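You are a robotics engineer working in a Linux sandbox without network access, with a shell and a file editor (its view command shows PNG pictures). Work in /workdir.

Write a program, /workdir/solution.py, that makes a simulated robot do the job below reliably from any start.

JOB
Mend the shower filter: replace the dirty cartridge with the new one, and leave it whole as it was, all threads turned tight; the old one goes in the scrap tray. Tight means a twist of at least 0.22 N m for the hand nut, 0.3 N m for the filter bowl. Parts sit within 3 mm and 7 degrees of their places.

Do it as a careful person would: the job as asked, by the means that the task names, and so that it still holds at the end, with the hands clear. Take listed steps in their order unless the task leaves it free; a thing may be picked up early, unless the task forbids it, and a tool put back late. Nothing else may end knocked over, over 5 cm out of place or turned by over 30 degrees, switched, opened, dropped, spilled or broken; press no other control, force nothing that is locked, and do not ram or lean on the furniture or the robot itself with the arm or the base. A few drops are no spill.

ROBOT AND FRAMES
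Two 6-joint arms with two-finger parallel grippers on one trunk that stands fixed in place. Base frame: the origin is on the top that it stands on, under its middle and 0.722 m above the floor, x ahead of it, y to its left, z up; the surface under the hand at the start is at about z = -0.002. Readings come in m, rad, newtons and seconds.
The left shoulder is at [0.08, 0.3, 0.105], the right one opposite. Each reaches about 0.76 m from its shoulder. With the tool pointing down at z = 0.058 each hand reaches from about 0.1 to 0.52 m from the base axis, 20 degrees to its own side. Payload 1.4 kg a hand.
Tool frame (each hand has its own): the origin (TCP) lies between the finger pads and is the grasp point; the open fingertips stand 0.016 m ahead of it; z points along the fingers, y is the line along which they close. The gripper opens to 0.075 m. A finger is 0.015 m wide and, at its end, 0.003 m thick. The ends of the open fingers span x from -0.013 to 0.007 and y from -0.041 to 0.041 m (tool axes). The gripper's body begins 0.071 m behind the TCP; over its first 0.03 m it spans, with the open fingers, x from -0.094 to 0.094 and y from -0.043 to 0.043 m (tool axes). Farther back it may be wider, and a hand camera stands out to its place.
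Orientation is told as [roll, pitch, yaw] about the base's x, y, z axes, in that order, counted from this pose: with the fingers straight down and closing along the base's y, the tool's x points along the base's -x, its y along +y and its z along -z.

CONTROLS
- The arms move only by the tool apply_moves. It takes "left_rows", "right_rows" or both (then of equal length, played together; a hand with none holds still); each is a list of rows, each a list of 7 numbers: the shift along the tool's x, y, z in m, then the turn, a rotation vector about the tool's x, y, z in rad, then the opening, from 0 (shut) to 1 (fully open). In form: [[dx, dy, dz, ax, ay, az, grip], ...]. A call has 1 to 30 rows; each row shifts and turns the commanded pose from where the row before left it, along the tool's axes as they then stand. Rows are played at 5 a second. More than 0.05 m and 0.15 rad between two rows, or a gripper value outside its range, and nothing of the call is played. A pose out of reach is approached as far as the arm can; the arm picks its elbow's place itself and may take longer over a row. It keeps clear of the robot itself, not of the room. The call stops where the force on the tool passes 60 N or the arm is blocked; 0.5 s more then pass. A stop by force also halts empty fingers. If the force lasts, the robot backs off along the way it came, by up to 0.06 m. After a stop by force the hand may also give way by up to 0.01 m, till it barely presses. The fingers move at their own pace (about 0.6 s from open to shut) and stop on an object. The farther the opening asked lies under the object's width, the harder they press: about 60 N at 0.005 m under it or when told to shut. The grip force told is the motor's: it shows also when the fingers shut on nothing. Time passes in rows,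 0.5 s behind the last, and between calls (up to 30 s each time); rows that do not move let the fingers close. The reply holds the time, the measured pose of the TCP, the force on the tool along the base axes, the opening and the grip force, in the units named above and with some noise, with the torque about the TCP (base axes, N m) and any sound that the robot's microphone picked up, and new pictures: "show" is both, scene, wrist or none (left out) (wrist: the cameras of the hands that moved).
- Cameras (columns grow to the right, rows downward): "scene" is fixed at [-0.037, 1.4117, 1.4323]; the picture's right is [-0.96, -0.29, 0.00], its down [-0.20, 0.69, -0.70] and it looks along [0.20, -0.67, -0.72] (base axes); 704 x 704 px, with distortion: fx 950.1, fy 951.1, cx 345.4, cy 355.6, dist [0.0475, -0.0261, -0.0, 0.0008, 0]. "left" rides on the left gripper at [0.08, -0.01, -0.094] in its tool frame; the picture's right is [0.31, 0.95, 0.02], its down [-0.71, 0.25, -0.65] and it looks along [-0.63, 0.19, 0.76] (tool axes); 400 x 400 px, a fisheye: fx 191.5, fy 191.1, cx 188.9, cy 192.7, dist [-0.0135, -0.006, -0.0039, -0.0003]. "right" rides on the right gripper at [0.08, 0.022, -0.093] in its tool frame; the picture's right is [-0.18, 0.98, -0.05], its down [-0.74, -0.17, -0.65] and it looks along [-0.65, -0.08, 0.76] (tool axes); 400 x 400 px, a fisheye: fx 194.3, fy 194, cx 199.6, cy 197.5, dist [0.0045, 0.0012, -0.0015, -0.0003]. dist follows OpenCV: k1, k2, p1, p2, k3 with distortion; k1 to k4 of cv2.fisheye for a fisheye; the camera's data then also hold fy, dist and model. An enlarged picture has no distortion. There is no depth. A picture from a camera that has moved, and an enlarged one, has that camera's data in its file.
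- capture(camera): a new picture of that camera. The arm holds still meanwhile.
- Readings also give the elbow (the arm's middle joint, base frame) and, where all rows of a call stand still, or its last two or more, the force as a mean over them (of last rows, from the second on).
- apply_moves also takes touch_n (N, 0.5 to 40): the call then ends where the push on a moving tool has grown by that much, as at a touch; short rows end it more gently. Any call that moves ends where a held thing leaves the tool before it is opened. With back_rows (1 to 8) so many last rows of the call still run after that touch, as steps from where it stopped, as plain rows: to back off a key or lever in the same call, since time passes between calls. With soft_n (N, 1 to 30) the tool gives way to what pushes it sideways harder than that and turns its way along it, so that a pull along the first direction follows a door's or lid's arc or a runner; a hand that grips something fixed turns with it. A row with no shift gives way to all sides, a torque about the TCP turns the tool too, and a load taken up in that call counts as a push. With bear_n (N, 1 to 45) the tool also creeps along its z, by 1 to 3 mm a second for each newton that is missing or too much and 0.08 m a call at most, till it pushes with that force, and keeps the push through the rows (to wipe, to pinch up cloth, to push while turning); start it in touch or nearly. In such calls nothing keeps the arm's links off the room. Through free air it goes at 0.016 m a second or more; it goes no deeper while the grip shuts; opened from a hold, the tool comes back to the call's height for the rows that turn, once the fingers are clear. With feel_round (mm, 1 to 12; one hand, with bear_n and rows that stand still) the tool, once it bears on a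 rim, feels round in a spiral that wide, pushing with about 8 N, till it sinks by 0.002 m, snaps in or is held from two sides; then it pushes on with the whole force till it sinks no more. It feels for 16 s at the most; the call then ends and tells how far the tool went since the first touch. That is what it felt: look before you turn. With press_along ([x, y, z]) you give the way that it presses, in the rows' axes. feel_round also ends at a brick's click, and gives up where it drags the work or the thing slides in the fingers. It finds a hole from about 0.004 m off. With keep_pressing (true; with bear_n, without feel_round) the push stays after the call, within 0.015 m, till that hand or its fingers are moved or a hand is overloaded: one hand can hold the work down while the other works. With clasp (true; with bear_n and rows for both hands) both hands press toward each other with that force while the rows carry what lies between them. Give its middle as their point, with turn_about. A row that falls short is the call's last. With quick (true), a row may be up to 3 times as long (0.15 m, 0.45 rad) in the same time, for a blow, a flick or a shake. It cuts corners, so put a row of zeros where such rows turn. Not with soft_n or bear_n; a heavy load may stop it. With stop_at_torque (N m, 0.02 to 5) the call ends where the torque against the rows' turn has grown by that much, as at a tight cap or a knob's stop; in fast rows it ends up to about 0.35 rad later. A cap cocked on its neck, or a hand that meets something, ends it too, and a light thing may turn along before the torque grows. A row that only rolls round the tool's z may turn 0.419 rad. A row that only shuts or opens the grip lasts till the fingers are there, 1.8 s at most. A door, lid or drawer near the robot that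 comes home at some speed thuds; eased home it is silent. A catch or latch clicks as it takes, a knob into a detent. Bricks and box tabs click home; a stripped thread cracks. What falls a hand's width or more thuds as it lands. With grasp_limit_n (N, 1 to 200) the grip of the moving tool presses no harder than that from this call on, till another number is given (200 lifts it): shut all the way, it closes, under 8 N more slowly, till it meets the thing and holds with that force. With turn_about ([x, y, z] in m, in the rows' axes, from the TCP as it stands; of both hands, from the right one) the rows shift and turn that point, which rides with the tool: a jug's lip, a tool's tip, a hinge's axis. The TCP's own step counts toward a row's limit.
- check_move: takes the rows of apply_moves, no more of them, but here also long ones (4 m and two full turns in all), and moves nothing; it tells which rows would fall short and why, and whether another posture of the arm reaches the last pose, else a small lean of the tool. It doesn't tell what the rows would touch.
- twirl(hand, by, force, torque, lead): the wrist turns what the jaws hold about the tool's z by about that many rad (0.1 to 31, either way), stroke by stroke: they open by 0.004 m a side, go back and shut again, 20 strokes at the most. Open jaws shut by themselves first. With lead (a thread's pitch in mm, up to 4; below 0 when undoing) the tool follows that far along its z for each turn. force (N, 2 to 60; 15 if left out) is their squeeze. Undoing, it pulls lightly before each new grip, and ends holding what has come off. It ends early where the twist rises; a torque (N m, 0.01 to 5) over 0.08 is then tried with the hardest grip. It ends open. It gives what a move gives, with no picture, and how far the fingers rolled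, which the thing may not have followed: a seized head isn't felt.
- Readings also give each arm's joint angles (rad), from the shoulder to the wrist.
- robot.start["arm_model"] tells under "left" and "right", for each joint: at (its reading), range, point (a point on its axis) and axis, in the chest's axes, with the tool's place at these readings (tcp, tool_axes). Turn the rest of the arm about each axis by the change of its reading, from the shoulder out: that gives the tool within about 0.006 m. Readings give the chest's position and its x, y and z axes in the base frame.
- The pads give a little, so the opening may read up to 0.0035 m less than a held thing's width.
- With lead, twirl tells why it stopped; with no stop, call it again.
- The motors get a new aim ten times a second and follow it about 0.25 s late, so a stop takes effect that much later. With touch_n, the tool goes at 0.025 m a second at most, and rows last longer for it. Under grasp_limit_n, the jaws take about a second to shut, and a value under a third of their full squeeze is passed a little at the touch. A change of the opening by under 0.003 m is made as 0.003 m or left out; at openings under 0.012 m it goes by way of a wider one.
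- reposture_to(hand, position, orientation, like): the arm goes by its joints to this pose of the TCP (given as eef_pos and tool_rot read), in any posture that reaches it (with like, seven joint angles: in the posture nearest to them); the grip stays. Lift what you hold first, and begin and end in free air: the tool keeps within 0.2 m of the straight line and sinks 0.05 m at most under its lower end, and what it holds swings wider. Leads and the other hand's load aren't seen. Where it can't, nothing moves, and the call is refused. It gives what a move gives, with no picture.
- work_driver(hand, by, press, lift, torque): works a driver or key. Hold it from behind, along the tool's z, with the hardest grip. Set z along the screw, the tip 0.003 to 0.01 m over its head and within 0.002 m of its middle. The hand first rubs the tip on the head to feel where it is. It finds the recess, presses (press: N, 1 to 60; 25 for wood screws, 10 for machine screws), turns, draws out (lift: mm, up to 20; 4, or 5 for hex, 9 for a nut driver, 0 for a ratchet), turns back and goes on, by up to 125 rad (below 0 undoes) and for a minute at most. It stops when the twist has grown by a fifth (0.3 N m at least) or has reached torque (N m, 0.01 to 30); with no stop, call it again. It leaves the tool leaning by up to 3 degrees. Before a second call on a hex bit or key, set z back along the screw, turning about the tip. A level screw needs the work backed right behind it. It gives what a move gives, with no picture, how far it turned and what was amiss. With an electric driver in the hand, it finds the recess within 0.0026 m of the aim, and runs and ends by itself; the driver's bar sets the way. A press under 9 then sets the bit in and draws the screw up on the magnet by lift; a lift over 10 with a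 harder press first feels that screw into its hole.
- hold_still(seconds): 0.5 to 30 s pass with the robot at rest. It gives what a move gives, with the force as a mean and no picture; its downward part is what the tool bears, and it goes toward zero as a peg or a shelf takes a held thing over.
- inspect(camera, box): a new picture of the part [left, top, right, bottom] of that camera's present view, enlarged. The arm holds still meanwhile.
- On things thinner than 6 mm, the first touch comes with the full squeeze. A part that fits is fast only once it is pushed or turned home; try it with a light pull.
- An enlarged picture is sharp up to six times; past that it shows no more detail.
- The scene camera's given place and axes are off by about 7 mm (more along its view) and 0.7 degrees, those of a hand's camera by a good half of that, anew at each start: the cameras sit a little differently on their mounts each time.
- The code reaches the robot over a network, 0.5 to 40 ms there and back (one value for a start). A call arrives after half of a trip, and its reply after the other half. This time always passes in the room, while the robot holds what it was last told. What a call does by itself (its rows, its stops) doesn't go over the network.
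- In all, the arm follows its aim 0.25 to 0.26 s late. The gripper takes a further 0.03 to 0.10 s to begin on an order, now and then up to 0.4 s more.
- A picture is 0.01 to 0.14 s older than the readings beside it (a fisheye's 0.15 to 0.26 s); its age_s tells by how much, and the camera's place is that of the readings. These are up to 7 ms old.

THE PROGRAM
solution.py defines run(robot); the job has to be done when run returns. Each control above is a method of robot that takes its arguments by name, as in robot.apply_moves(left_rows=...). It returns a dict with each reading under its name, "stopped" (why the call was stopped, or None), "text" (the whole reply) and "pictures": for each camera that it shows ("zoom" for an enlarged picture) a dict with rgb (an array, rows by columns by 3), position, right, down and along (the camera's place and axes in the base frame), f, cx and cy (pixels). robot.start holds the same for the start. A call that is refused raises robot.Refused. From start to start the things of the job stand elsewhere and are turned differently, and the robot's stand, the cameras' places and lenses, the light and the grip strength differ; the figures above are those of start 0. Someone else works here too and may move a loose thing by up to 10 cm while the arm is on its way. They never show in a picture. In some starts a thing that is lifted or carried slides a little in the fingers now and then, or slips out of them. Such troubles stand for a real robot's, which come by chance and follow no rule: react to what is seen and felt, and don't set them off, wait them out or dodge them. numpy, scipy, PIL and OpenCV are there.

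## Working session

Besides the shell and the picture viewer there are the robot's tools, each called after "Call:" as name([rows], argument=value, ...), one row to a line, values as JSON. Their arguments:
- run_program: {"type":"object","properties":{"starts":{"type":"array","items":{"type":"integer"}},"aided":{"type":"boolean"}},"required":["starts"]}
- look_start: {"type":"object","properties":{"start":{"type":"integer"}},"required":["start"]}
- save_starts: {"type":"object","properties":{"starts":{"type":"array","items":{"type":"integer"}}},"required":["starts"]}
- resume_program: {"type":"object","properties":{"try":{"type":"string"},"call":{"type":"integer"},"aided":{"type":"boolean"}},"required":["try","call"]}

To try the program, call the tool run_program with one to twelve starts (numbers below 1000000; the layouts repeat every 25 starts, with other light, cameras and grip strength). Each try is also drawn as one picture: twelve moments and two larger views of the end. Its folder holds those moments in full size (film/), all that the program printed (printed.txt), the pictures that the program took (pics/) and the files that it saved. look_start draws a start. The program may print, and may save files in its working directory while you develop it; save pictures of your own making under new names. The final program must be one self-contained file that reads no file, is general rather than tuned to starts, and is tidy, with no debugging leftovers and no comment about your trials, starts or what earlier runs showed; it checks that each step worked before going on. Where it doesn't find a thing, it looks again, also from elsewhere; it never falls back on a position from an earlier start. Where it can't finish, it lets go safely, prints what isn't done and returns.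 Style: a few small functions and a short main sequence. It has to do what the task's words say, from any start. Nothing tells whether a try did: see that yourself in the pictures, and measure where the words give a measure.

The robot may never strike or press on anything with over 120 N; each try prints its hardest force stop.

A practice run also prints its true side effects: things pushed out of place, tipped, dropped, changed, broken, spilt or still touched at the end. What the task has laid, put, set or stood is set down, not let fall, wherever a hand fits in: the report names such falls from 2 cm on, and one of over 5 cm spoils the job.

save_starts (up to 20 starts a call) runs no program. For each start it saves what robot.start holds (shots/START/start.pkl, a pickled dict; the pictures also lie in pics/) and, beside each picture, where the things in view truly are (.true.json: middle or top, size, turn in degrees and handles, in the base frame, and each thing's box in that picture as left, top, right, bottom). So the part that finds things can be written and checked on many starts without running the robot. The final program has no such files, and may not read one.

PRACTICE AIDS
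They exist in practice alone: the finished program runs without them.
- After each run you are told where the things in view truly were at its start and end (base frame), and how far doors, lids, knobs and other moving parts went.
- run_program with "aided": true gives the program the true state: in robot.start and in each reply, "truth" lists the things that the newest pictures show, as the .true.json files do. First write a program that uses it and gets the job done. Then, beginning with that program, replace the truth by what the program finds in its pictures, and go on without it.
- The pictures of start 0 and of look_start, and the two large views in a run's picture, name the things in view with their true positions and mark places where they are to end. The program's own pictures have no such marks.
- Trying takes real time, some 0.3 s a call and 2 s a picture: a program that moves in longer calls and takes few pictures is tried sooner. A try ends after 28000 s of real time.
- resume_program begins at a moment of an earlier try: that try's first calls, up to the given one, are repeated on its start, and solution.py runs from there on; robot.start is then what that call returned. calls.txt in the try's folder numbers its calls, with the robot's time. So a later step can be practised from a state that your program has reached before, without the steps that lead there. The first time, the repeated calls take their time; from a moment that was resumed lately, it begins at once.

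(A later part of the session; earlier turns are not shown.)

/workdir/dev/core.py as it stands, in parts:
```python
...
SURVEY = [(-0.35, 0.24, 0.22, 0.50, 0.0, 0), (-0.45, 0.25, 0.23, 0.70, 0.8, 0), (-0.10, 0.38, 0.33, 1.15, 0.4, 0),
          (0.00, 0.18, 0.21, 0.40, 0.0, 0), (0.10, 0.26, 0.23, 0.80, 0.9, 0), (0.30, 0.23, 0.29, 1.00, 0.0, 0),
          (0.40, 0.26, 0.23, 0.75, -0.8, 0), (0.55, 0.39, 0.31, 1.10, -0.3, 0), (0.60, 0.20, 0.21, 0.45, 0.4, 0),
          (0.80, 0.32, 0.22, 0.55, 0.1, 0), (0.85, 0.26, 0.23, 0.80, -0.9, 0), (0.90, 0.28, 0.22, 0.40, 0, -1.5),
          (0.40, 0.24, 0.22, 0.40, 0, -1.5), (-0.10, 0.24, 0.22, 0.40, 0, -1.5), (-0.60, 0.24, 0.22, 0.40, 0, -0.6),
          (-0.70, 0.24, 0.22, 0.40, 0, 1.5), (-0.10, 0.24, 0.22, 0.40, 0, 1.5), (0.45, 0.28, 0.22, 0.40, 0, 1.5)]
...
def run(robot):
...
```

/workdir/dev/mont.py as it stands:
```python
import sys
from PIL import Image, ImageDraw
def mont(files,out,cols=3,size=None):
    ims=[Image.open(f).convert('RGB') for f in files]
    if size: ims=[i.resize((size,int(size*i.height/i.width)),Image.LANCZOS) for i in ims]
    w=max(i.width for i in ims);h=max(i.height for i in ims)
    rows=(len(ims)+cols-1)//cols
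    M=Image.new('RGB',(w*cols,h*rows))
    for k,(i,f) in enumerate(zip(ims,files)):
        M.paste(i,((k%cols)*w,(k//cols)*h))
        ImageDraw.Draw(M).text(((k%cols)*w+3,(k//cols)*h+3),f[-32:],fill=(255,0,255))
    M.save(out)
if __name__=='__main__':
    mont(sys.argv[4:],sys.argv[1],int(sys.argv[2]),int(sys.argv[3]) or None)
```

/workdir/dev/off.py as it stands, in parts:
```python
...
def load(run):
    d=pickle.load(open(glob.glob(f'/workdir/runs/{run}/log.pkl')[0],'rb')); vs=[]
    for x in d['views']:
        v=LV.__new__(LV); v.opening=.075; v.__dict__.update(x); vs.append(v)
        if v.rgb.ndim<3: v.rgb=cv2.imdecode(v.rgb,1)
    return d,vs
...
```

```bash
cd /workdir; ls -d runs/*_start{9,109,134,209,114,1,14} 2>/dev/null; ls shots | tr '\n' ' '; ls runs/024_start134 | head -30; cat dev/x3.py; cat dev/devtail.py
```

```text
runs/007_start1
runs/007_start9
runs/015_start109
runs/016_start114
runs/017_start109
runs/017_start114
runs/019_start109
runs/019_start114
runs/020_start109
runs/021_start109
runs/021_start114
runs/022_start109
runs/023_start109
runs/024_start134
runs/031_start209
0 1 10 11 12 13 14 15 16 17 18 19 2 20 22 23 3 4 40 43 5 7 8 9 calls.txt
film
film.png
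install_carbon.cp
install_filter.cp
install_hand.cp
install_new.cp
install_spacer.cp
log.pkl
out.txt
pics
printed.txt
put_aside_carbon.cp
put_aside_filter.cp
put_aside_hand.cp
put_aside_spacer.cp
scrap_dirty.cp
seat_filter.cp
solution.py
from off import *
import core
class U(pickle.Unpickler):
    def persistent_load(s,p): return None if p=='robot' else getattr(core,p)
def cp(p): return U(open(glob.glob('/workdir/runs/'+p+'.cp')[0],'rb')).load()[0]
if __name__=='__main__':
    d,vs=load('020_start105'); b=cp('020_start105/scrap_dirty'); ims=[]
    for lo,hi in ((528,540),(590,600)):
        V=[v for v in vs if lo<=v.n<=hi and v.fisheye]
        pts,like=colour_map(b,b.tray,b.top+.012,V)
        ims+=[draw(v,[b.tray],330) for v in V]+[cv2.resize(np.uint8(np.dstack([like[50:115,125:190]]*3)*255),(330,330),interpolation=0)]
    print(b.tray.at(0)); sheet(ims,4)
# ======== dev only
import sys, pickle, time, traceback, glob, os, copy
np.set_printoptions(suppress=True, linewidth=250, precision=4)
G=globals(); R=[None]; VIEWS=[]; EXTRA={}; FITS=[]
class Log:
    def __init__(s, robot): s.r=robot; s.log=[('start',{},robot.start)]; s.start=robot.start; s.Refused=robot.Refused; s.T={}; s.see(robot.start); s.n=0; s.t=0
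    def see(s,o):
        for t in o.get('truth',[]):
            if 'centre' in t: s.T[t['name']]=t
    def __getattr__(s, n):
        def f(**k):
            o=getattr(s.r,n)(**k); s.n+=1; s.see(o); s.t=o.get('time',s.t)
            s.log.append((n,k,{a:b for a,b in o.items() if a not in ('left','right','scene','zoom','pictures')}))
            if o.get('stopped'): print('  STOP call',s.n,o['stopped'][:150])
            if 'out of reach' in o['text']: print('  STOP call',s.n,[l[50:160] for l in o['text'].split('\n') if 'out of reach' in l])
            snd=[l for l in o['text'].split('\n') if 'sound' in l or 'heard' in l]
            if snd: print('  SOUND call',s.n,snd)
            if os.path.exists('/workdir/dev/HALT') or os.path.exists('HALT'): raise KeyboardInterrupt
            return o
        return f
    def tr(s,name):
        t=s.T.get(name); return t and (t['centre'],t['yaw'],t['tilt'])
_look=Arm.look
def _lk(self,*a,**k):
    v=_look(self,*a,**k); v.n=self.robot.n; v.truth=dict(self.robot.T); v.side=self.side; v.i=len(VIEWS)
    VIEWS.append({k:cv2.imencode('.jpg',x,[1,97])[1] if k=='rgb' else x for k,x in v.__dict__.items() if k not in('shades','slopes')} if len(VIEWS)>40 else v.__dict__); return v
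Arm.look=_lk
mm=lambda x:(np.array(x)*1e3).round(1)
_fit=fit
def fit(thing,views,*a,**k):
    before=replace(thing); sh=_fit(thing,views,*a,**k); who=sys._getframe(1).f_code.co_name
    FITS.append((R[0].n,who,before.__dict__,dict(thing.__dict__),[v.i for v in views],a,k,sh))
    if who!='best_fit': _say(who,thing,sh,before)
    return sh
def _say(who,thing,sh,before):
    t=R[0].T.get(thing.name if thing.name!='filter' else 'filter head'); print(R[0].n,f'   fit {who} {thing.name} {sh:.2f} at',mm(thing.at(.5)),'d',mm(thing.at(.5)-before.at(.5)),'tilt',np.degrees(np.r_[thing.tilt[:2],[bearing(thing.pose[:3,0])]*bool(len(thing.chains))]).round(1),f's{thing.scale:.3f}',*(['err',mm(thing.at(.5)-t['centre']),t['tilt']] if t else []))
_best=best_fit
def best_fit(trials,*a,**k):
    b=replace(trials[0]); sh,t=_best(trials,*a,**k); _say(f'best{len(trials)}',t,sh,b); return sh,t
def _trace(name,enter=False):
    f=G[name]
    def g(*a,**k):
        names=[x.name if isinstance(x,Thing) else x.side if isinstance(x,Arm) else x.round(3) if isinstance(x,np.ndarray) else round(x,2) for x in a if isinstance(x,(Thing,Arm,float,int)) or getattr(x,'shape',0)==(3,)]
        if enter: print(R[0].n,f't{R[0].t:.0f} >',name,*names)
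        r=f(*a,**k); arm=next((x for x in a if isinstance(x,Arm)),None)
        if not enter: print(R[0].n,' <',name,*names,bool(r) if r is not None else '',*(state(arm) if arm else []))
        return r
    g.__name__=name; G[name]=g
def state(arm): return 'z',mm(apply(arm.pose,PINCH)[2]),'lag',mm(gap(arm.pose,arm.aim)[[0,1,2,5]]),'w',mm(arm.reading('gripper_width')),'Tz',arm.reading('ft_torque')[2],R[0].tr('filter head') or ''
for _n in 'put_aside scrap install seat locate pick_up set_down slip_on screw_tight recover find_tray survey'.split():
    if _n in G: _trace(_n,True)
for _n in 'shut_on comes_off touch_down see_tray thread_takes'.split(): _trace(_n)
_move=Arm.move
def _mv(self,*p,**k):
    r=_move(self,*p,**k); who=sys._getframe(1).f_code.co_name
    if k.get('press') or who=='comes_off' and 'speed' in k: print(R[0].n,'  ',who,f'sw{self.swing:.2f}',*state(self),*(['foot',mm(self.held.at(0)-sys._getframe(1).f_locals['mouth'])] if who=='slip_on' else []))
    return r
Arm.move=_mv
class _P(pickle.Pickler):
    def persistent_id(s,o): return 'robot' if isinstance(o,Log) else o.__name__ if isinstance(o,type) and o.__name__ in('Bench','Arm','View','Thing') else None
class _U(pickle.Unpickler):
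    def persistent_load(s,p): return R[0] if p=='robot' else G[p]
def save(bench,name):
    vs=[v for a in bench.arms for v in a.views+[a.lens]]; keep=[v.shades for v in vs]
    for v in vs: v.shades=None
    _P(open(name+'.cp','wb')).dump((bench,R[0].n)); print('CHECKPOINT',name,'call',R[0].n)
    for v,k in zip(vs,keep): v.shades=k
def restore(path):
    b,R[0].n=_U(open(glob.glob('/workdir/runs/'+path+'.cp')[0],'rb')).load()
    for v in [v for a in b.arms for v in a.views]: v.shades=cv2.GaussianBlur(v.rgb/np.float32(255),(0,0),.6)
    return b
_persist=persist
def persist(bench,step,part):
    save(bench,step.__name__+'_'+part.name.split()[0]); return _persist(bench,step,part)
_recover=recover; TROUBLES=[0,4]
def recover(bench):
    traceback.print_exc(limit=-1,file=sys.stdout); TROUBLES[0]+=1
    if TROUBLES[0]>TROUBLES[1]: raise KeyboardInterrupt
    _recover(bench)
def dev(fn):
    def run(robot):
        out=sys.stdout; sys.stdout=open('out.txt','w',buffering=1); robot=R[0]=Log(robot); t=time.time()
        try: fn(robot)
        except BaseException: traceback.print_exc(file=sys.stdout); out.write('EXC '+traceback.format_exc()[-200:])
        finally:
            pickle.dump(dict(log=robot.log,views=[{k:x for k,x in v.items() if k not in('shades','slopes')} for v in VIEWS],extra=dict(EXTRA,T=robot.T),fits=FITS),open('log.pkl','wb'))
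            print('real time',round(time.time()-t),'cpu',round(time.process_time()),'sim',robot.t); sys.stdout.flush()
    return run
job=run; run=dev(job)
```

View /workdir/runs/034_start234/film.png

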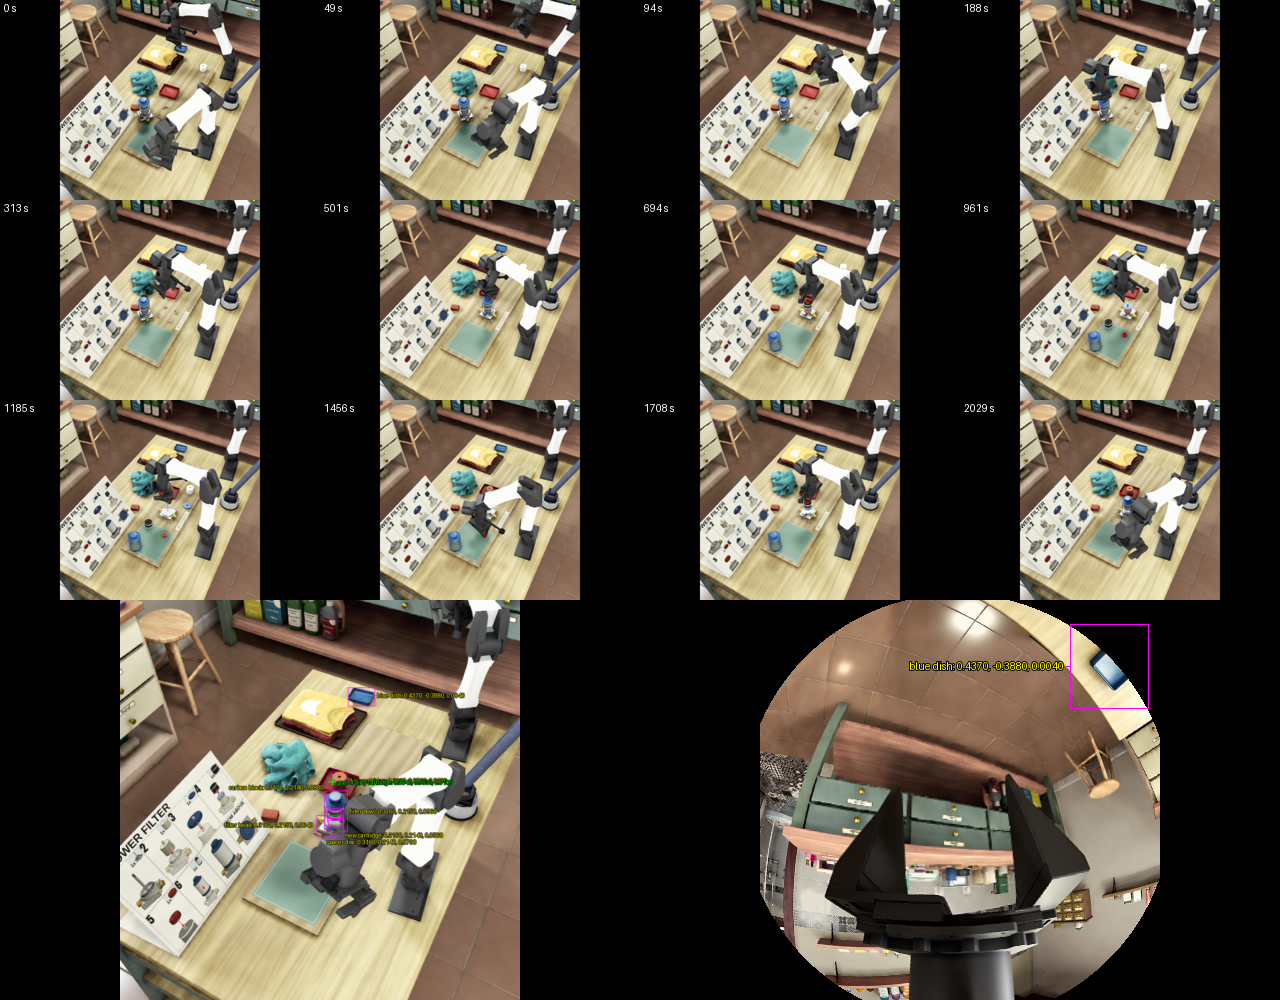

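```bash
cd /workdir/dev; cat > x16.py <<'E'
import pickle,glob,sys,json
for r in ['019_start109','019_start114','020_start109','021_start109','021_start114','022_start109','023_start109','024_start134']:
    try:
        d=pickle.load(open('/workdir/runs/'+r+'/log.pkl','rb'))
    except Exception as e:
        print(r,'x',e); continue
    seq=[]
    for i,(n,k,o) in enumerate(d['log']):
        for t in o.get('truth',[]):
            if t['name']=='filter head' and 'centre' in t: seq.append((i,t['centre'],t['yaw'],t['tilt']))
    print(r,len(d['log']),seq[:1],seq[-1:])
    del d
for s in (1,9,14):
    for f in glob.glob(f'/workdir/shots/{s}/pics/*scene.true.json'):
        j=json.load(open(f))
        L=j if isinstance(j,list) else j.get('things',j)
        for t in L:
            if t['name'] in('filter head','service board'): print(s,t)
E
python3 x16.py
```

```text
019_start109 362 [(0, [0.353, 0.234, 0.07], -66.0, 8)] [(361, [0.312, 0.224, 0.071], -97.0, 0)]
019_start114 344 [(0, [0.304, 0.264, 0.068], -94.0, 5)] [(343, [0.306, 0.261, 0.069], -93.0, 5)]
020_start109 1079 [(0, [0.353, 0.234, 0.07], -66.0, 8)] [(1078, [0.313, 0.225, 0.068], -74.0, 6)]
021_start109 1582 [(0, [0.353, 0.234, 0.07], -66.0, 8)] [(1581, [0.318, 0.222, 0.064], -99.0, 0)]
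021_start114 1566 [(0, [0.304, 0.264, 0.068], -94.0, 5)] [(1565, [0.304, 0.261, 0.065], -95.0, 0)]
022_start109 1019 [(0, [0.353, 0.234, 0.07], -66.0, 8)] [(1018, [0.317, 0.22, 0.069], -31.0, 4)]
023_start109 175 [(0, [0.353, 0.234, 0.07], -66.0, 8)] [(174, [0.319, 0.224, 0.07], -126.0, 1)]
024_start134 1586 [(0, [0.357, 0.23, 0.071], -57.0, 0)] [(1585, [0.319, 0.22, 0.064], -99.0, 0)]
1 {'name': 'filter head', 'centre': [0.316, 0.259, 0.069], 'size': [0.09, 0.075, 0.114], 'yaw': -109.0, 'tilt': 6, 'foot_top_z': [0.008, 0.13], 'box': [308, 388, 364, 426]}
1 {'name': 'service board', 'centre': [0.308, 0.189, 0.006], 'size': [0.765, 0.224, 0.018], 'yaw': -94.0, 'tilt': 0, 'foot_top_z': [-0.003, 0.015], 'box': [166, 314, 515, 544]}
9 {'name': 'filter head', 'centre': [0.367, 0.235, 0.071], 'size': [0.091, 0.076, 0.115], 'yaw': -64.0, 'tilt': 0, 'foot_top_z': [0.013, 0.128], 'box': [275, 368, 331, 403]}
9 {'name': 'service board', 'centre': [0.313, 0.146, 0.004], 'size': [0.775, 0.227, 0.018], 'yaw': -98.0, 'tilt': 0, 'foot_top_z': [-0.005, 0.013], 'box': [175, 318, 497, 569]}
14 {'name': 'filter head', 'centre': [0.298, 0.267, 0.065], 'size': [0.09, 0.075, 0.114], 'yaw': -93.0, 'tilt': 0, 'foot_top_z': [0.008, 0.122], 'box': [316, 412, 368, 453]}
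14 {'name': 'service board', 'centre': [0.294, 0.191, 0.006], 'size': [0.766, 0.224, 0.018], 'yaw': -93.0, 'tilt': 0, 'foot_top_z': [-0.003, 0.015], 'box': [179, 314, 526, 567]}
```

```bash
cd /workdir; python3 dev/mont.py /tmp/m.png 3 500 runs/031_start209/pics/000_scene.png runs/034_start234/pics/000_scene.png runs/024_start134/pics/000_scene.png runs/031_start209/film/11_*.png runs/034_start234/film/11_*.png runs/024_start134/film/11_*.png
```

```text
(no output)
```

View /tmp/m.png

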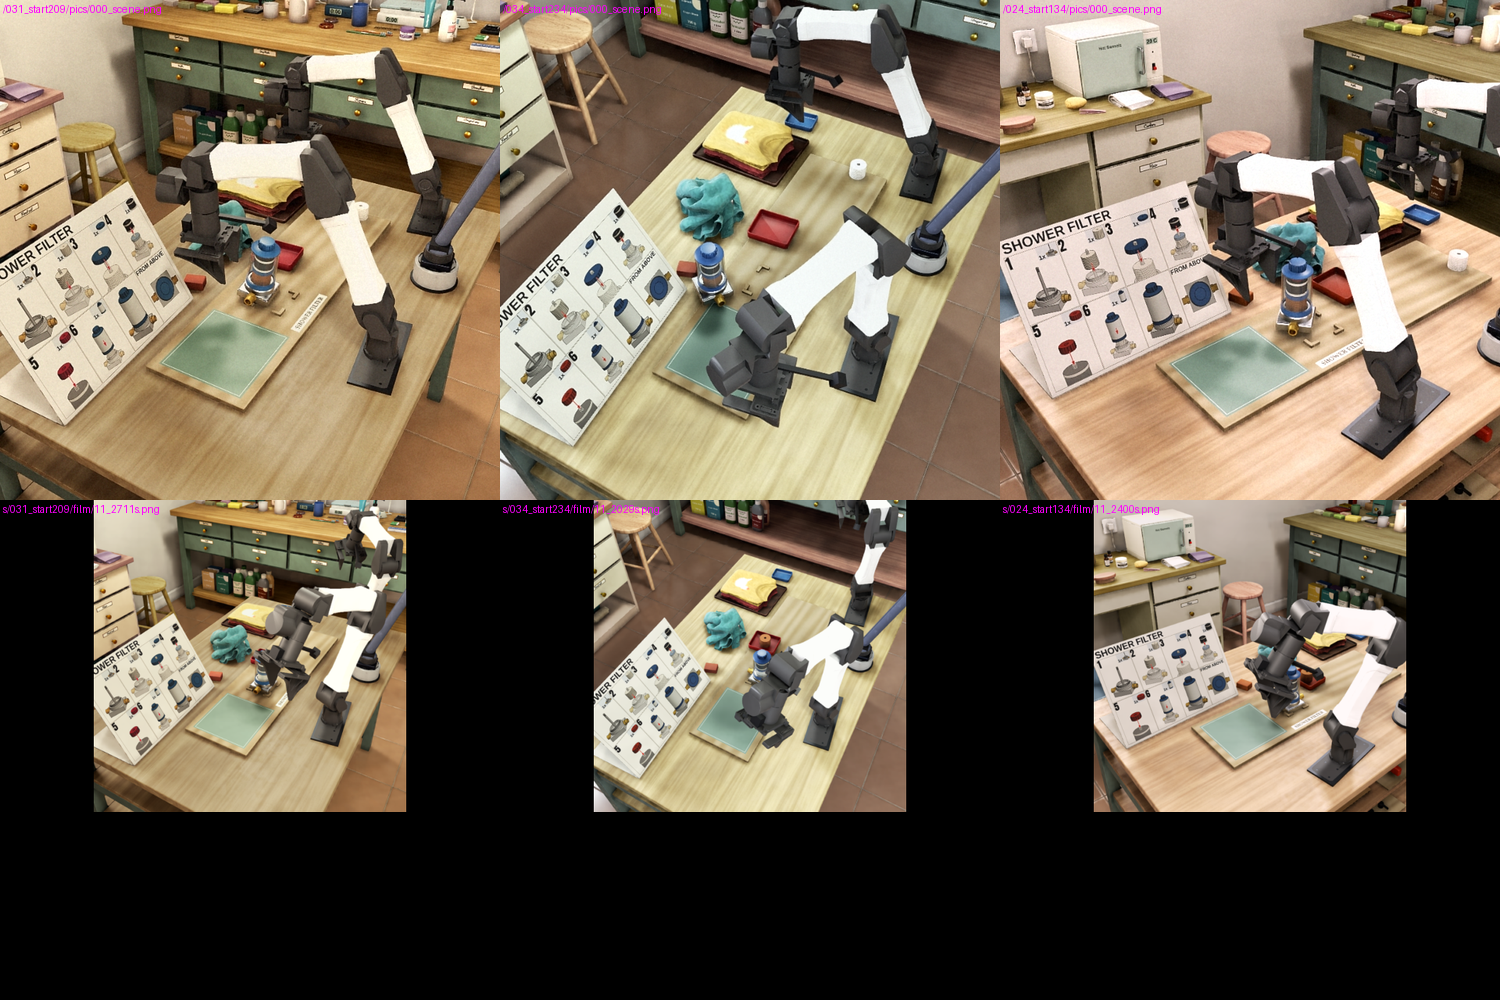

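Call:
save_starts(starts=[34,59,84,159,184,259,284,309,334,359,384,409,26,51,76,176,39,64,89,139])

```text
shots/34: start.pkl, pics/000_scene.true.json, pics/000_right.true.json, pics/000_left.true.json
shots/59: start.pkl, pics/000_scene.true.json, pics/000_right.true.json, pics/000_left.true.json
shots/84: start.pkl, pics/000_scene.true.json, pics/000_right.true.json, pics/000_left.true.json
shots/159: start.pkl, pics/000_scene.true.json, pics/000_right.true.json, pics/000_left.true.json
shots/184: start.pkl, pics/000_scene.true.json, pics/000_right.true.json, pics/000_left.true.json
shots/259: start.pkl, pics/000_scene.true.json, pics/000_right.true.json, pics/000_left.true.json
start 284: the simulator could not run this start; take another
shots/309: start.pkl, pics/000_scene.true.json, pics/000_right.true.json, pics/000_left.true.json
shots/334: start.pkl, pics/000_scene.true.json, pics/000_right.true.json, pics/000_left.true.json
shots/359: start.pkl, pics/000_scene.true.json, pics/000_right.true.json, pics/000_left.true.json
shots/384: start.pkl, pics/000_scene.true.json, pics/000_right.true.json, pics/000_left.true.json
shots/409: start.pkl, pics/000_scene.true.json, pics/000_right.true.json, pics/000_left.true.json
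start 26: the simulator could not run this start; take another
start 51: the simulator could not run this start; take another
start 76: the simulator could not run this start; take another
start 176: the simulator could not run this start; take another
shots/39: start.pkl, pics/000_scene.true.json, pics/000_right.true.json, pics/000_left.true.json
shots/64: start.pkl, pics/000_scene.true.json, pics/000_right.true.json, pics/000_left.true.json
shots/89: start.pkl, pics/000_scene.true.json, pics/000_right.true.json, pics/000_left.true.json
shots/139: start.pkl, pics/000_scene.true.json, pics/000_right.true.json, pics/000_left.true.json
```

```bash
cd /workdir; cat > dev/x17.py <<'E'
import json,glob,sys,numpy as np
for s in sys.argv[1:]:
    T={}
    for f in glob.glob(f'/workdir/shots/{s}/pics/*.true.json'):
        j=json.load(open(f)); L=j if isinstance(j,list) else j.get('things',j)
        for t in L:
            if 'centre' in t: T[t['name']]=t
    if not T: print(s,'-'); continue
    h=T.get('filter head') or T.get('filter bowl'); b=T.get('service board'); n=T.get('new cartridge'); o=[s,int(s)%25]
    if h: o+=[h['name'][7:],h['centre'],h['yaw'],h['tilt']]
    if h and b:
        a=np.radians(b['yaw']); c=np.array(b['centre'][:2])-0.099*b['size'][0]*np.array([np.cos(a),np.sin(a)])
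        o+=['off',((np.array(h['centre'][:2])-c)*1e3).round(),h['yaw']-b['yaw']]
    if n: o+=['new',n['centre'],n['tilt']]
    print(*o)
E
python3 dev/x17.py 9 34 59 84 159 184 259 284 309 334 359 384 409 26 51 76 176 39 64 89 139
```

```text
9 9 head [0.367, 0.235, 0.071] -64.0 0 off [43. 13.] 34.0 new [0.23, -0.208, 0.024] 0
34 9 head [0.391, 0.243, 0.069] -45.0 6 off [70. 20.] 53.0 new [0.227, -0.202, 0.024] 0
59 9 head [0.346, 0.225, 0.069] -96.0 9 off [25. -5.] 2.0 new [0.226, -0.197, 0.024] 0
84 9 head [0.345, 0.224, 0.069] -97.0 9 off [24. -5.] 1.0 new [0.228, -0.2, 0.024] 0
159 9 head [0.345, 0.227, 0.069] -94.0 8 off [24. -4.] 4.0 new [0.215, -0.195, 0.024] 0
184 9 head [0.375, 0.237, 0.07] -56.0 7 off [55. 14.] 42.0 new [0.227, -0.207, 0.024] 0
259 9 head [0.361, 0.235, 0.071] -65.0 0 off [41.  9.] 33.0 new [0.226, -0.2, 0.024] 0
284 -
309 9 head [0.353, 0.229, 0.07] -66.0 8 off [30. 10.] 32.0 new [0.231, -0.207, 0.024] 0
334 9 head [0.344, 0.226, 0.069] -95.0 8 off [24. -5.] 3.0 new [0.215, -0.195, 0.024] 0
359 9 head [0.372, 0.238, 0.07] -56.0 7 off [54. 12.] 42.0 new [0.226, -0.203, 0.024] 0
384 9 head [0.349, 0.225, 0.069] -96.0 9 off [23. -4.] 2.0 new [0.233, -0.198, 0.024] 0
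409 9 head [0.346, 0.226, 0.069] -95.0 9 off [25. -5.] 3.0 new [0.226, -0.2, 0.024] 0
26 -
51 -
76 -
176 -
39 14 head [0.295, 0.265, 0.068] -93.0 5 off [-1.  2.] 0.0
64 14 head [0.302, 0.264, 0.068] -93.0 5 off [0. 1.] 0.0 new [0.229, -0.227, 0.015] 0
89 14 head [0.295, 0.267, 0.065] -94.0 0 off [-0.  0.] 0.0 new [0.231, -0.225, 0.017] 90
139 14 head [0.296, 0.265, 0.069] -90.0 5 off [0. 3.] 2.0 new [0.23, -0.232, 0.017] 90
```

```bash
cd /workdir/runs/034_start236; awk '{printf "%s", ($4=="inspect")?"[" $1 "]":($4=="capture")?"{" $1 "}":($4=="reposture_to")?"r":"."} END{print ""}' calls.txt | fold -w 220 | sed -n '2,14p'
```

```text
7].r[100]{101}...r{106}.r{109}.r{112}.r[115].r[118].r[121]..r{125}.r{128}.r{131}.r[134].r[137].r[140].r[143].r[146].r[149].r[152].r[155].r[158].[160].[162]........[171].[173]......[180].[182]........[191].[193].....[199]
.[201]........[210].[212]..........[223].[225].........[235].[237]........[246].[248].......[256].r[259].r[262].........................[288].r[291].r[294].r[297].[299].[301].........[311].[313].......[321].[323].....[32
9].[331]........[340].[342]........[351].[353]..........[364].[366]........[375].[377]...........[389].[391]...........[403].[405]..........[416].[418]...........[430].[432]..........[443].r[446].r[449]..................
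....[472].r[475].r[478].r[481].r[484]....[489].r[492].r[495]...................[515].r[518].r[521].r[524].r[527]...[531].r[534].r[537]....................[558].r[561].r[564].r[567].r[570].r[573].r[576].r[579]...[583].r[5
86].r[589].......................[613]....r[619].r[622].r[625].r[628]...[632].r{635}.r{638}.r{641}.r[644].r[647]........................[672].r{675}.r{678}.r{681}.r[684].r[687].r[690].r[693].r[696].r[699].r[702]......[70
9]..r[713].r[716].....................[738]...r[743].r[746].r[749].r[752].r[755].r[758].r[761]......[768].r[771].r[774]..........[785]............r[799].r[802].r[805].r[808].r[811].r[814].r[817].r[820].r[823].r[826].....
.[833].r[836].r[839]....[844].............r[859].r[862].r[865].r[868].r[871].r[874].r[877].r[880].r[883].r[886].....[892].r[895].r[898].........[908]............r[922].r[925].r[928].r[931].r[934].r[937].r[940].r[943].r[9
46].r[949].........r[960].r[963].r[966]..r.{971}.{973}.{975}.{977}.{979}.{981}.{983}.{985}.{987}.{989}.{991}.{993}.{995}.{997}.{999}.{1001}.{1003}.{1005}...r.{1011}.{1013}.{1015}.{1017}.{1019}.{1021}.{1023}.{1025}.{1027}
.{1029}.{1031}.{1033}.{1035}.{1037}.{1039}.{1041}.{1043}.{1045}..r[1049].r[1052].r[1055].r[1058].r[1061].r[1064]..r[1068]......[1075]..r[1079].r[1082].......[1090]......[1097].[1099]........[1108].[1110].......[1118].[11
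20].......[1128].[1130].....[1136].[1138].......[1146].[1148].....[1154].[1156]........[1165].[1167].......[1175].[1177].....[1183].[1185]........[1194].[1196]....[1201].[1203]........................r[1229].r[1232].r[12
35]..r[1239].r[1242].r[1245].r[1248].r[1251].r[1254].r[1257]...[1261].r[1264].r[1267].............[1281]......[1288].[1290]........[1299].[1301].......[1309].[1311]........[1320].[1322]........[1331].[1333]......[1340].[
1342].......[1350].[1352].....[1358].[1360]............................r[1390].r[1393].r[1396].
```

View /workdir/runs/034_start236/film.png

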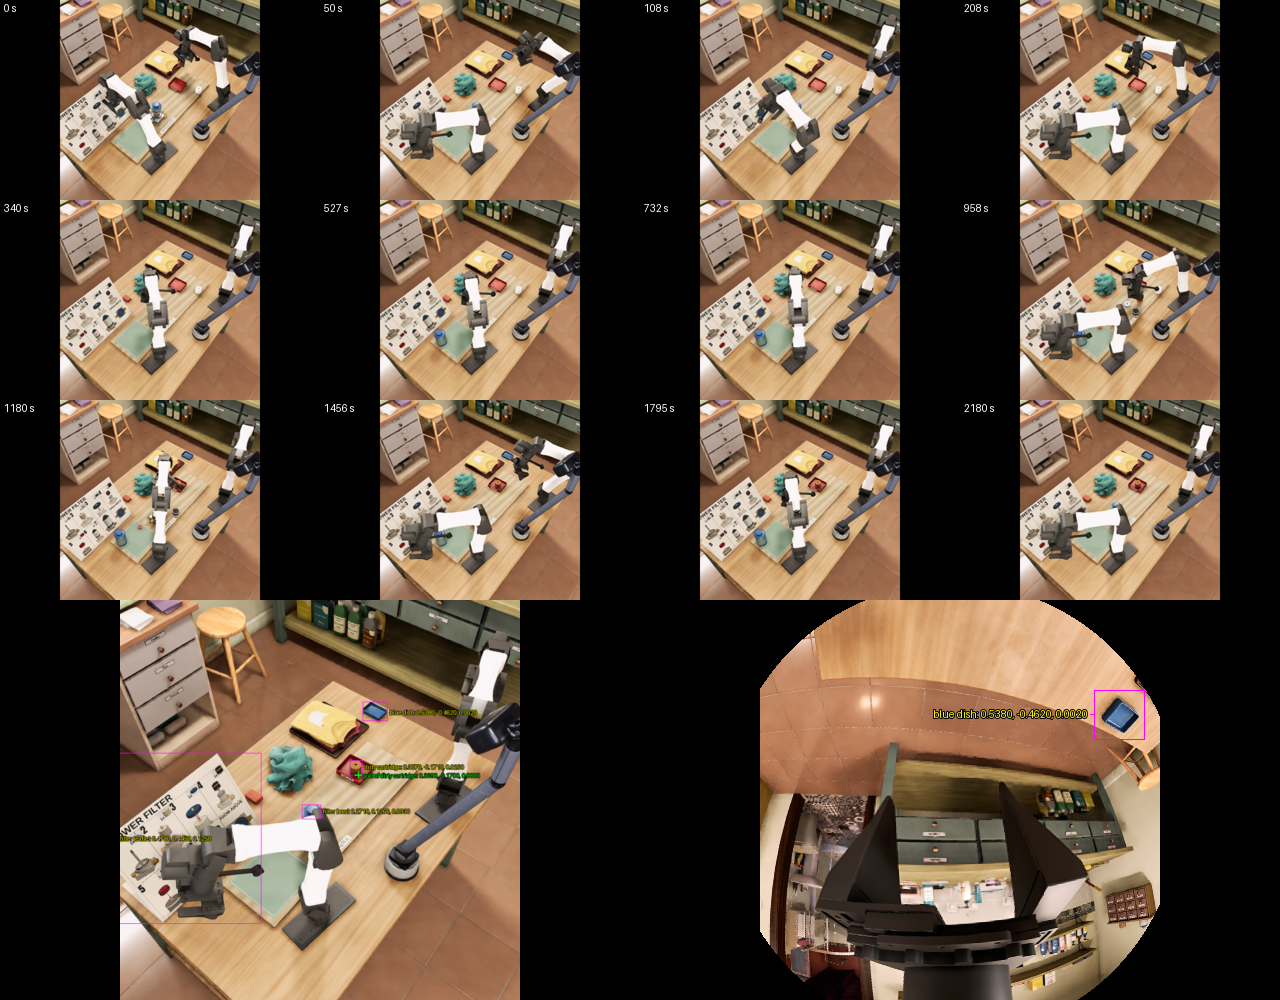

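```bash
cd /workdir/runs/034_start236/pics; python3 /workdir/dev/mont.py /tmp/m.png 5 260 472_zoom.png 931_zoom.png 937_zoom.png 949_zoom.png 960_zoom.png 963_zoom.png 966_zoom.png 1049_zoom.png 1055_zoom.png 1068_zoom.png; for n in 937 949 966 1055 1068; do python3 -c "
import json;j=json.load(open('${n}_zoom.json'));print($n,j.get('position'))"; done
```

```text
949 [0.1386, -0.0763, 0.1476]Traceback (most recent call last):
  File "/workdir/dev/mont.py", line 14, in <module>
    mont(sys.argv[4:],sys.argv[1],int(sys.argv[2]),int(sys.argv[3]) or None)
    ~~~~^^^^^^^^^^^^^^^^^^^^^^^^^^^^^^^^^^^^^^^^^^^^^^^^^^^^^^^^^^^^^^^^^^^^
  File "/workdir/dev/mont.py", line 4, in mont
    ims=[Image.open(f).convert('RGB') for f in files]
         ~~~~~~~~~~^^^
    fp = builtins.open(filename, "rb")
FileNotFoundError: [Errno 2] No such file or directory: '472_zoom.png'
Traceback (most recent call last):
  File "<string>", line 2, in <module>
    import json;j=json.load(open('937_zoom.json'));print(937,j.get('position'))
                            ~~~~^^^^^^^^^^^^^^^^^
FileNotFoundError: [Errno 2] No such file or directory: '937_zoom.json'
Traceback (most recent call last):
  File "<string>", line 2, in <module>
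    import json;j=json.load(open('966_zoom.json'));print(966,j.get('position'))
                            ~~~~^^^^^^^^^^^^^^^^^
FileNotFoundError: [Errno 2] No such file or directory: '966_zoom.json'
Traceback (most recent call last):
  File "<string>", line 2, in <module>
    import json;j=json.load(open('1055_zoom.json'));print(1055,j.get('position'))
                            ~~~~^^^^^^^^^^^^^^^^^^
FileNotFoundError: [Errno 2] No such file or directory: '1055_zoom.json'
Traceback (most recent call last):
  File "<string>", line 2, in <module>
    import json;j=json.load(open('1068_zoom.json'));print(1068,j.get('position'))
                            ~~~~^^^^^^^^^^^^^^^^^^
FileNotFoundError: [Errno 2] No such file or directory: '1068_zoom.json'
```

View /tmp/m.png

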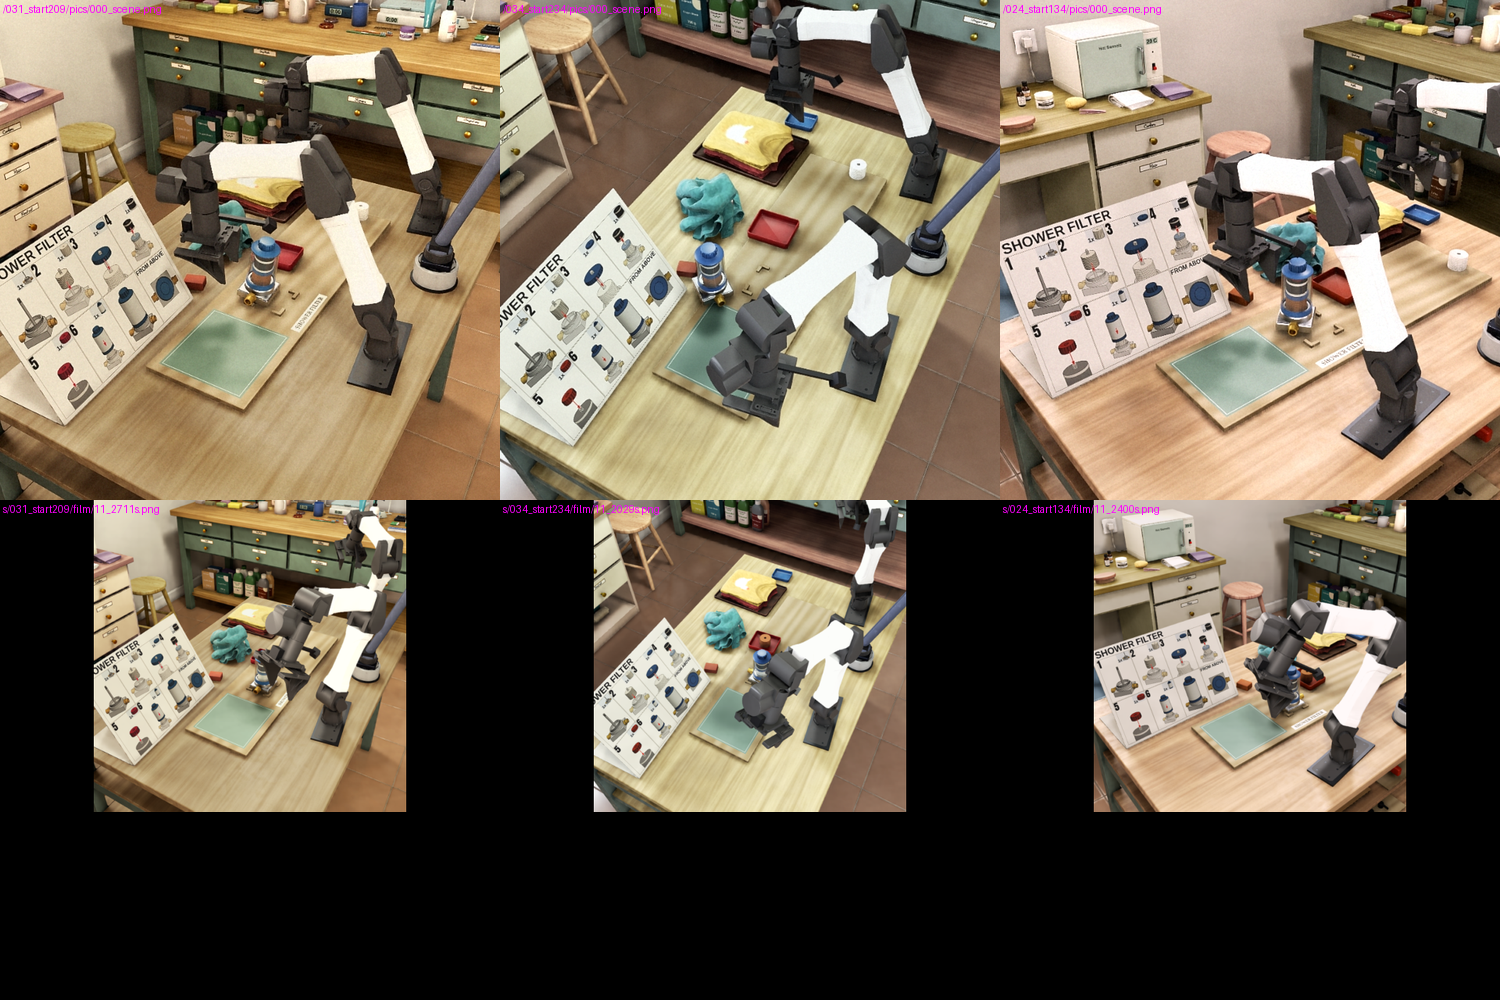

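```bash
cd /workdir; cat > dev/pc.py <<'E'
# pc.py RUNDIR cols size call... : montage of the pictures of these calls of a final run
import sys,glob,json,os,subprocess
d='/workdir/runs/'+sys.argv[1]
calls=[int(l.split()[0]) for l in open(d+'/calls.txt') if l.split()[-1] in('capture','inspect')]
pics=sorted((f for f in glob.glob(d+'/pics/*.png') if not os.path.basename(f).startswith('000_')),key=lambda f:int(os.path.basename(f).split('_')[0]))
print(len(calls),len(pics)); M=dict(zip(calls,pics)); fs=[M[int(c)] for c in sys.argv[4:]]
for c,f in zip(sys.argv[4:],fs): print(c,os.path.basename(f),json.load(open(f[:-3]+'json')).get('position'))
subprocess.run(['python3','/workdir/dev/mont.py','/tmp/m.png',*sys.argv[2:4],*fs])
E
python3 dev/pc.py 034_start236 5 260 472 931 937 949 960 963 966 1049 1055 1068
```

```text
324 324
472 518_zoom.png [0.194, 0.2481, 0.1365]
931 988_zoom.png [0.2313, 0.1782, 0.2328]
937 994_zoom.png [0.1919, 0.2492, 0.1684]
949 1007_zoom.png [0.2225, 0.3232, 0.2291]
960 1018_zoom.png [0.228, 0.1791, 0.1745]
963 1021_zoom.png [0.2238, 0.3214, 0.1699]
966 1024_zoom.png [0.1902, 0.2494, 0.1684]
1049 1109_zoom.png [0.2563, 0.254, 0.1727]
1055 1115_zoom.png [0.1955, 0.3061, 0.2488]
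1068 1128_zoom.png [0.2806, 0.2102, 0.1886]
```

View /tmp/m.png

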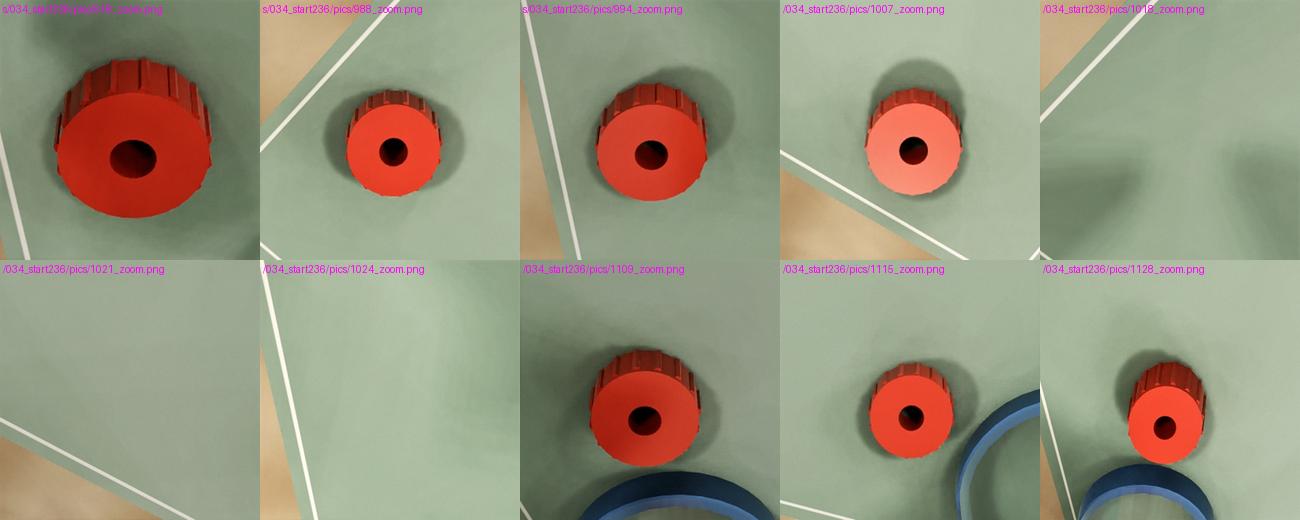

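```bash
cd /workdir; cat > dev/pat.sh <<'E'
awk '{printf "%s", ($4=="inspect")?"[" $1 "]":($4=="capture")?"{}":($4=="reposture_to")?"r":"."} END{print ""}' /workdir/runs/$1/calls.txt | sed 's/\(\.{}\)\{8,\}/SURVEY/g' | fold -w 240 | sed -n "$2p"
E
chmod +x dev/pat.sh; dev/pat.sh 033_start227 1,5; echo; dev/pat.sh 034_start233 1,20
```

```text
{}{}..rSURVEY...rSURVEY...r{}.r{}.r{}.r[95].r[98].r[101]{}.r{}.r{}.r{}...r[116].r[119].r[122]..r{}.r{}.r{}.r[135].r[138].r[141].r[144].r[147].r[150].r[153].r[156].r[159].[161].[163]..........[174].[176]......[183].[185]......[192].[194]....
.[200].[202]...........[214].[216].........[226].[228]........[237].r[240].r[243]......................[266].r[269].r[272].r[275].[277].[279].......[287].[289]......[296].[298].....[304].[306].....[312].[314].........[324].[326]........[335
].[337]..........[348].[350]........[359].[361]........[370].[372]..........[383].[385]..........[396].[398]........[407].[409]........[418].[420].......[428].r[431].r[434]...................[454].r[457].r[460].r[463].r[466]....[471].r[474]
.r[477]......................[500].r[503].r[506].r[509].r[512]......[519].r[522].r[525]........................[550].r[553].r[556].r[559].r[562]......[569].r{}.r{}.r{}.r[581].r[584]......................[607].r{}.r{}.r{}...r[621].r[624].r[6
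27].r[630].r[633].r[636]..r[640].....[646]..r[650].r[653]....................[674]....r[680].r[683].r[686]..r[690].r[693].r[696].r[699]......[706].....r[713].r[716].r[719]..rSURVEY...rSURVEY.r[801].r[804].r[807].r[810].r[813].r[816].r[819].

{}{}..rSURVEY...rSURVEY..r{}.r{}.r{}.r[94].r[97].r[100]{}...r{}.r{}.r{}...r[117].r[120].r[123].r[126].r[129].r[132]..rSURVEY...rSURVEY..r[215].r[218].r[221]...r[226].r[229].r[232]..r[236].r[239].r[242].r[245].r[248].r[251].r[254].r[257].r[2
60].r[263].r[266].r[269]..rSURVEY...rSURVEY....r[354].r[357].r[360]..r{}.r{}.r{}.r[373].r[376].r[379].r[382].r[385].r[388].r[391].r[394].r[397].[399].[401].......[409].[411]......[418].[420].......[428].[430]......[437].[439].........[449].
[451].........[461].[463].........[473].r[476].r[479]........................[504].r[507].r[510].r[513].[515].[517].........[527].[529]......[536].[538]......[545].[547]........[556].[558]...........[570].[572].........[582].[584]..........
[595].[597]...........[609].[611].........[621].[623].........[633].[635]...........[647].[649]...........[661].[663]...........[675].[677]...........[689].[691]...........[703].[705]..........[716].r[719].r[722]....................[743].r[
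746].r[749].r[752].r[755]....[760].r[763].r[766].......................[790].r[793].r[796].r[799].r[802]...[806].r[809].r[812].....................[834].r[837].r[840].r[843].r[846].r[849].r[852].r[855]...[859].r[862].r[865].................
.....[888]....r[894].r[897].r[900].r[903]...[907].r{}.r{}.r{}.r[919].r[922].....................[944].r{}.r{}.r{}.r[956].r[959].r[962].r[965].r[968].r[971].r[974].....[980].r[983].r[986].....................[1008]...r[1013].r[1016].r[1019].
r[1022].r[1025].r[1028].r[1031]......[1038].r[1041].r[1044].........[1054].............r[1069].r[1072].r[1075].r[1078].r[1081].r[1084].r[1087].r[1090].r[1093].r[1096]......[1103].r[1106].r[1109].........[1119]............r[1133].r[1136].r[1
139].r[1142].r[1145].r[1148].r[1151].r[1154].r[1157].r[1160]...[1164].r[1167].r[1170]...........[1182]..............r[1198].r[1201].r[1204].r[1207].r[1210].r[1213].r[1216].r[1219].r[1222].r[1225]......[1232].r[1235].r[1238]..........[1249].
.....[1256].[1258].....[1264].[1266]........[1275].[1277].......[1285].[1287]......[1294].[1296].......[1304].[1306]........[1315].[1317]......[1324].[1326].......[1334].[1336]........[1345].[1347].......[1355].[1357]......[1364].[1366]....
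..[1373].[1375].......[1383].[1385].......[1393].[1395].........................r[1422].r[1425].r[1428].r[1431].r[1434].r[1437].r[1440].r[1443].r[1446].r[1449]......[1456].r[1459].r[1462].............[1476]......[1483].[1485].....[1491].[14
93]........[1502].[1504].......[1512].[1514].......[1522].[1524]......[1531].[1533]......[1540].[1542]............................r[1572].r[1575].r[1578].
```

```bash
cd /workdir; python3 dev/pc.py 034_start233 6 230 117 120 123 126 132 215 218 221 232 242 251 260 269 354 357 360 956 962; cp /tmp/m.png /tmp/m1.png;  python3 dev/pc.py 033_start227 6 230 646 686 706 719 807 816
```

```text
382 382
117 140_zoom.png [0.4817, 0.2723, 0.1893]
120 144_zoom.png [0.4555, 0.4237, 0.1802]
123 147_zoom.png [0.4366, 0.3429, 0.1732]
126 151_zoom.png [0.1323, 0.0925, 0.2722]
132 157_zoom.png [0.1638, 0.1724, 0.2133]
215 247_zoom.png [0.4821, 0.2721, 0.1901]
218 250_zoom.png [0.4565, 0.4199, 0.1803]
221 253_zoom.png [0.4351, 0.3392, 0.1724]
232 265_zoom.png [0.1792, -0.282, 0.1803]
242 276_zoom.png [0.1636, 0.1715, 0.2136]
251 286_zoom.png [0.1638, 0.2312, 0.1718]
260 296_zoom.png [0.1927, 0.2879, 0.172]
269 306_zoom.png [0.2297, 0.3577, 0.174]
354 395_zoom.png [0.2491, -0.304, 0.1802]
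357 398_zoom.png [0.2292, -0.1549, 0.1816]
360 401_zoom.png [0.2025, -0.2342, 0.1812]
956 1012_zoom.png [0.2467, -0.3125, 0.1809]
962 1018_zoom.png [0.203, -0.2389, 0.1809]
318 318
646 697_zoom.png [0.3261, -0.2068, 0.191]
686 738_zoom.png [0.1836, 0.0763, 0.1819]
706 759_zoom.png [0.1811, 0.0857, 0.1579]
719 772_zoom.png [0.2121, 0.13, 0.1807]
807 862_zoom.png [0.2648, 0.1474, 0.1822]
816 872_zoom.png [0.1766, 0.3042, 0.259]
```

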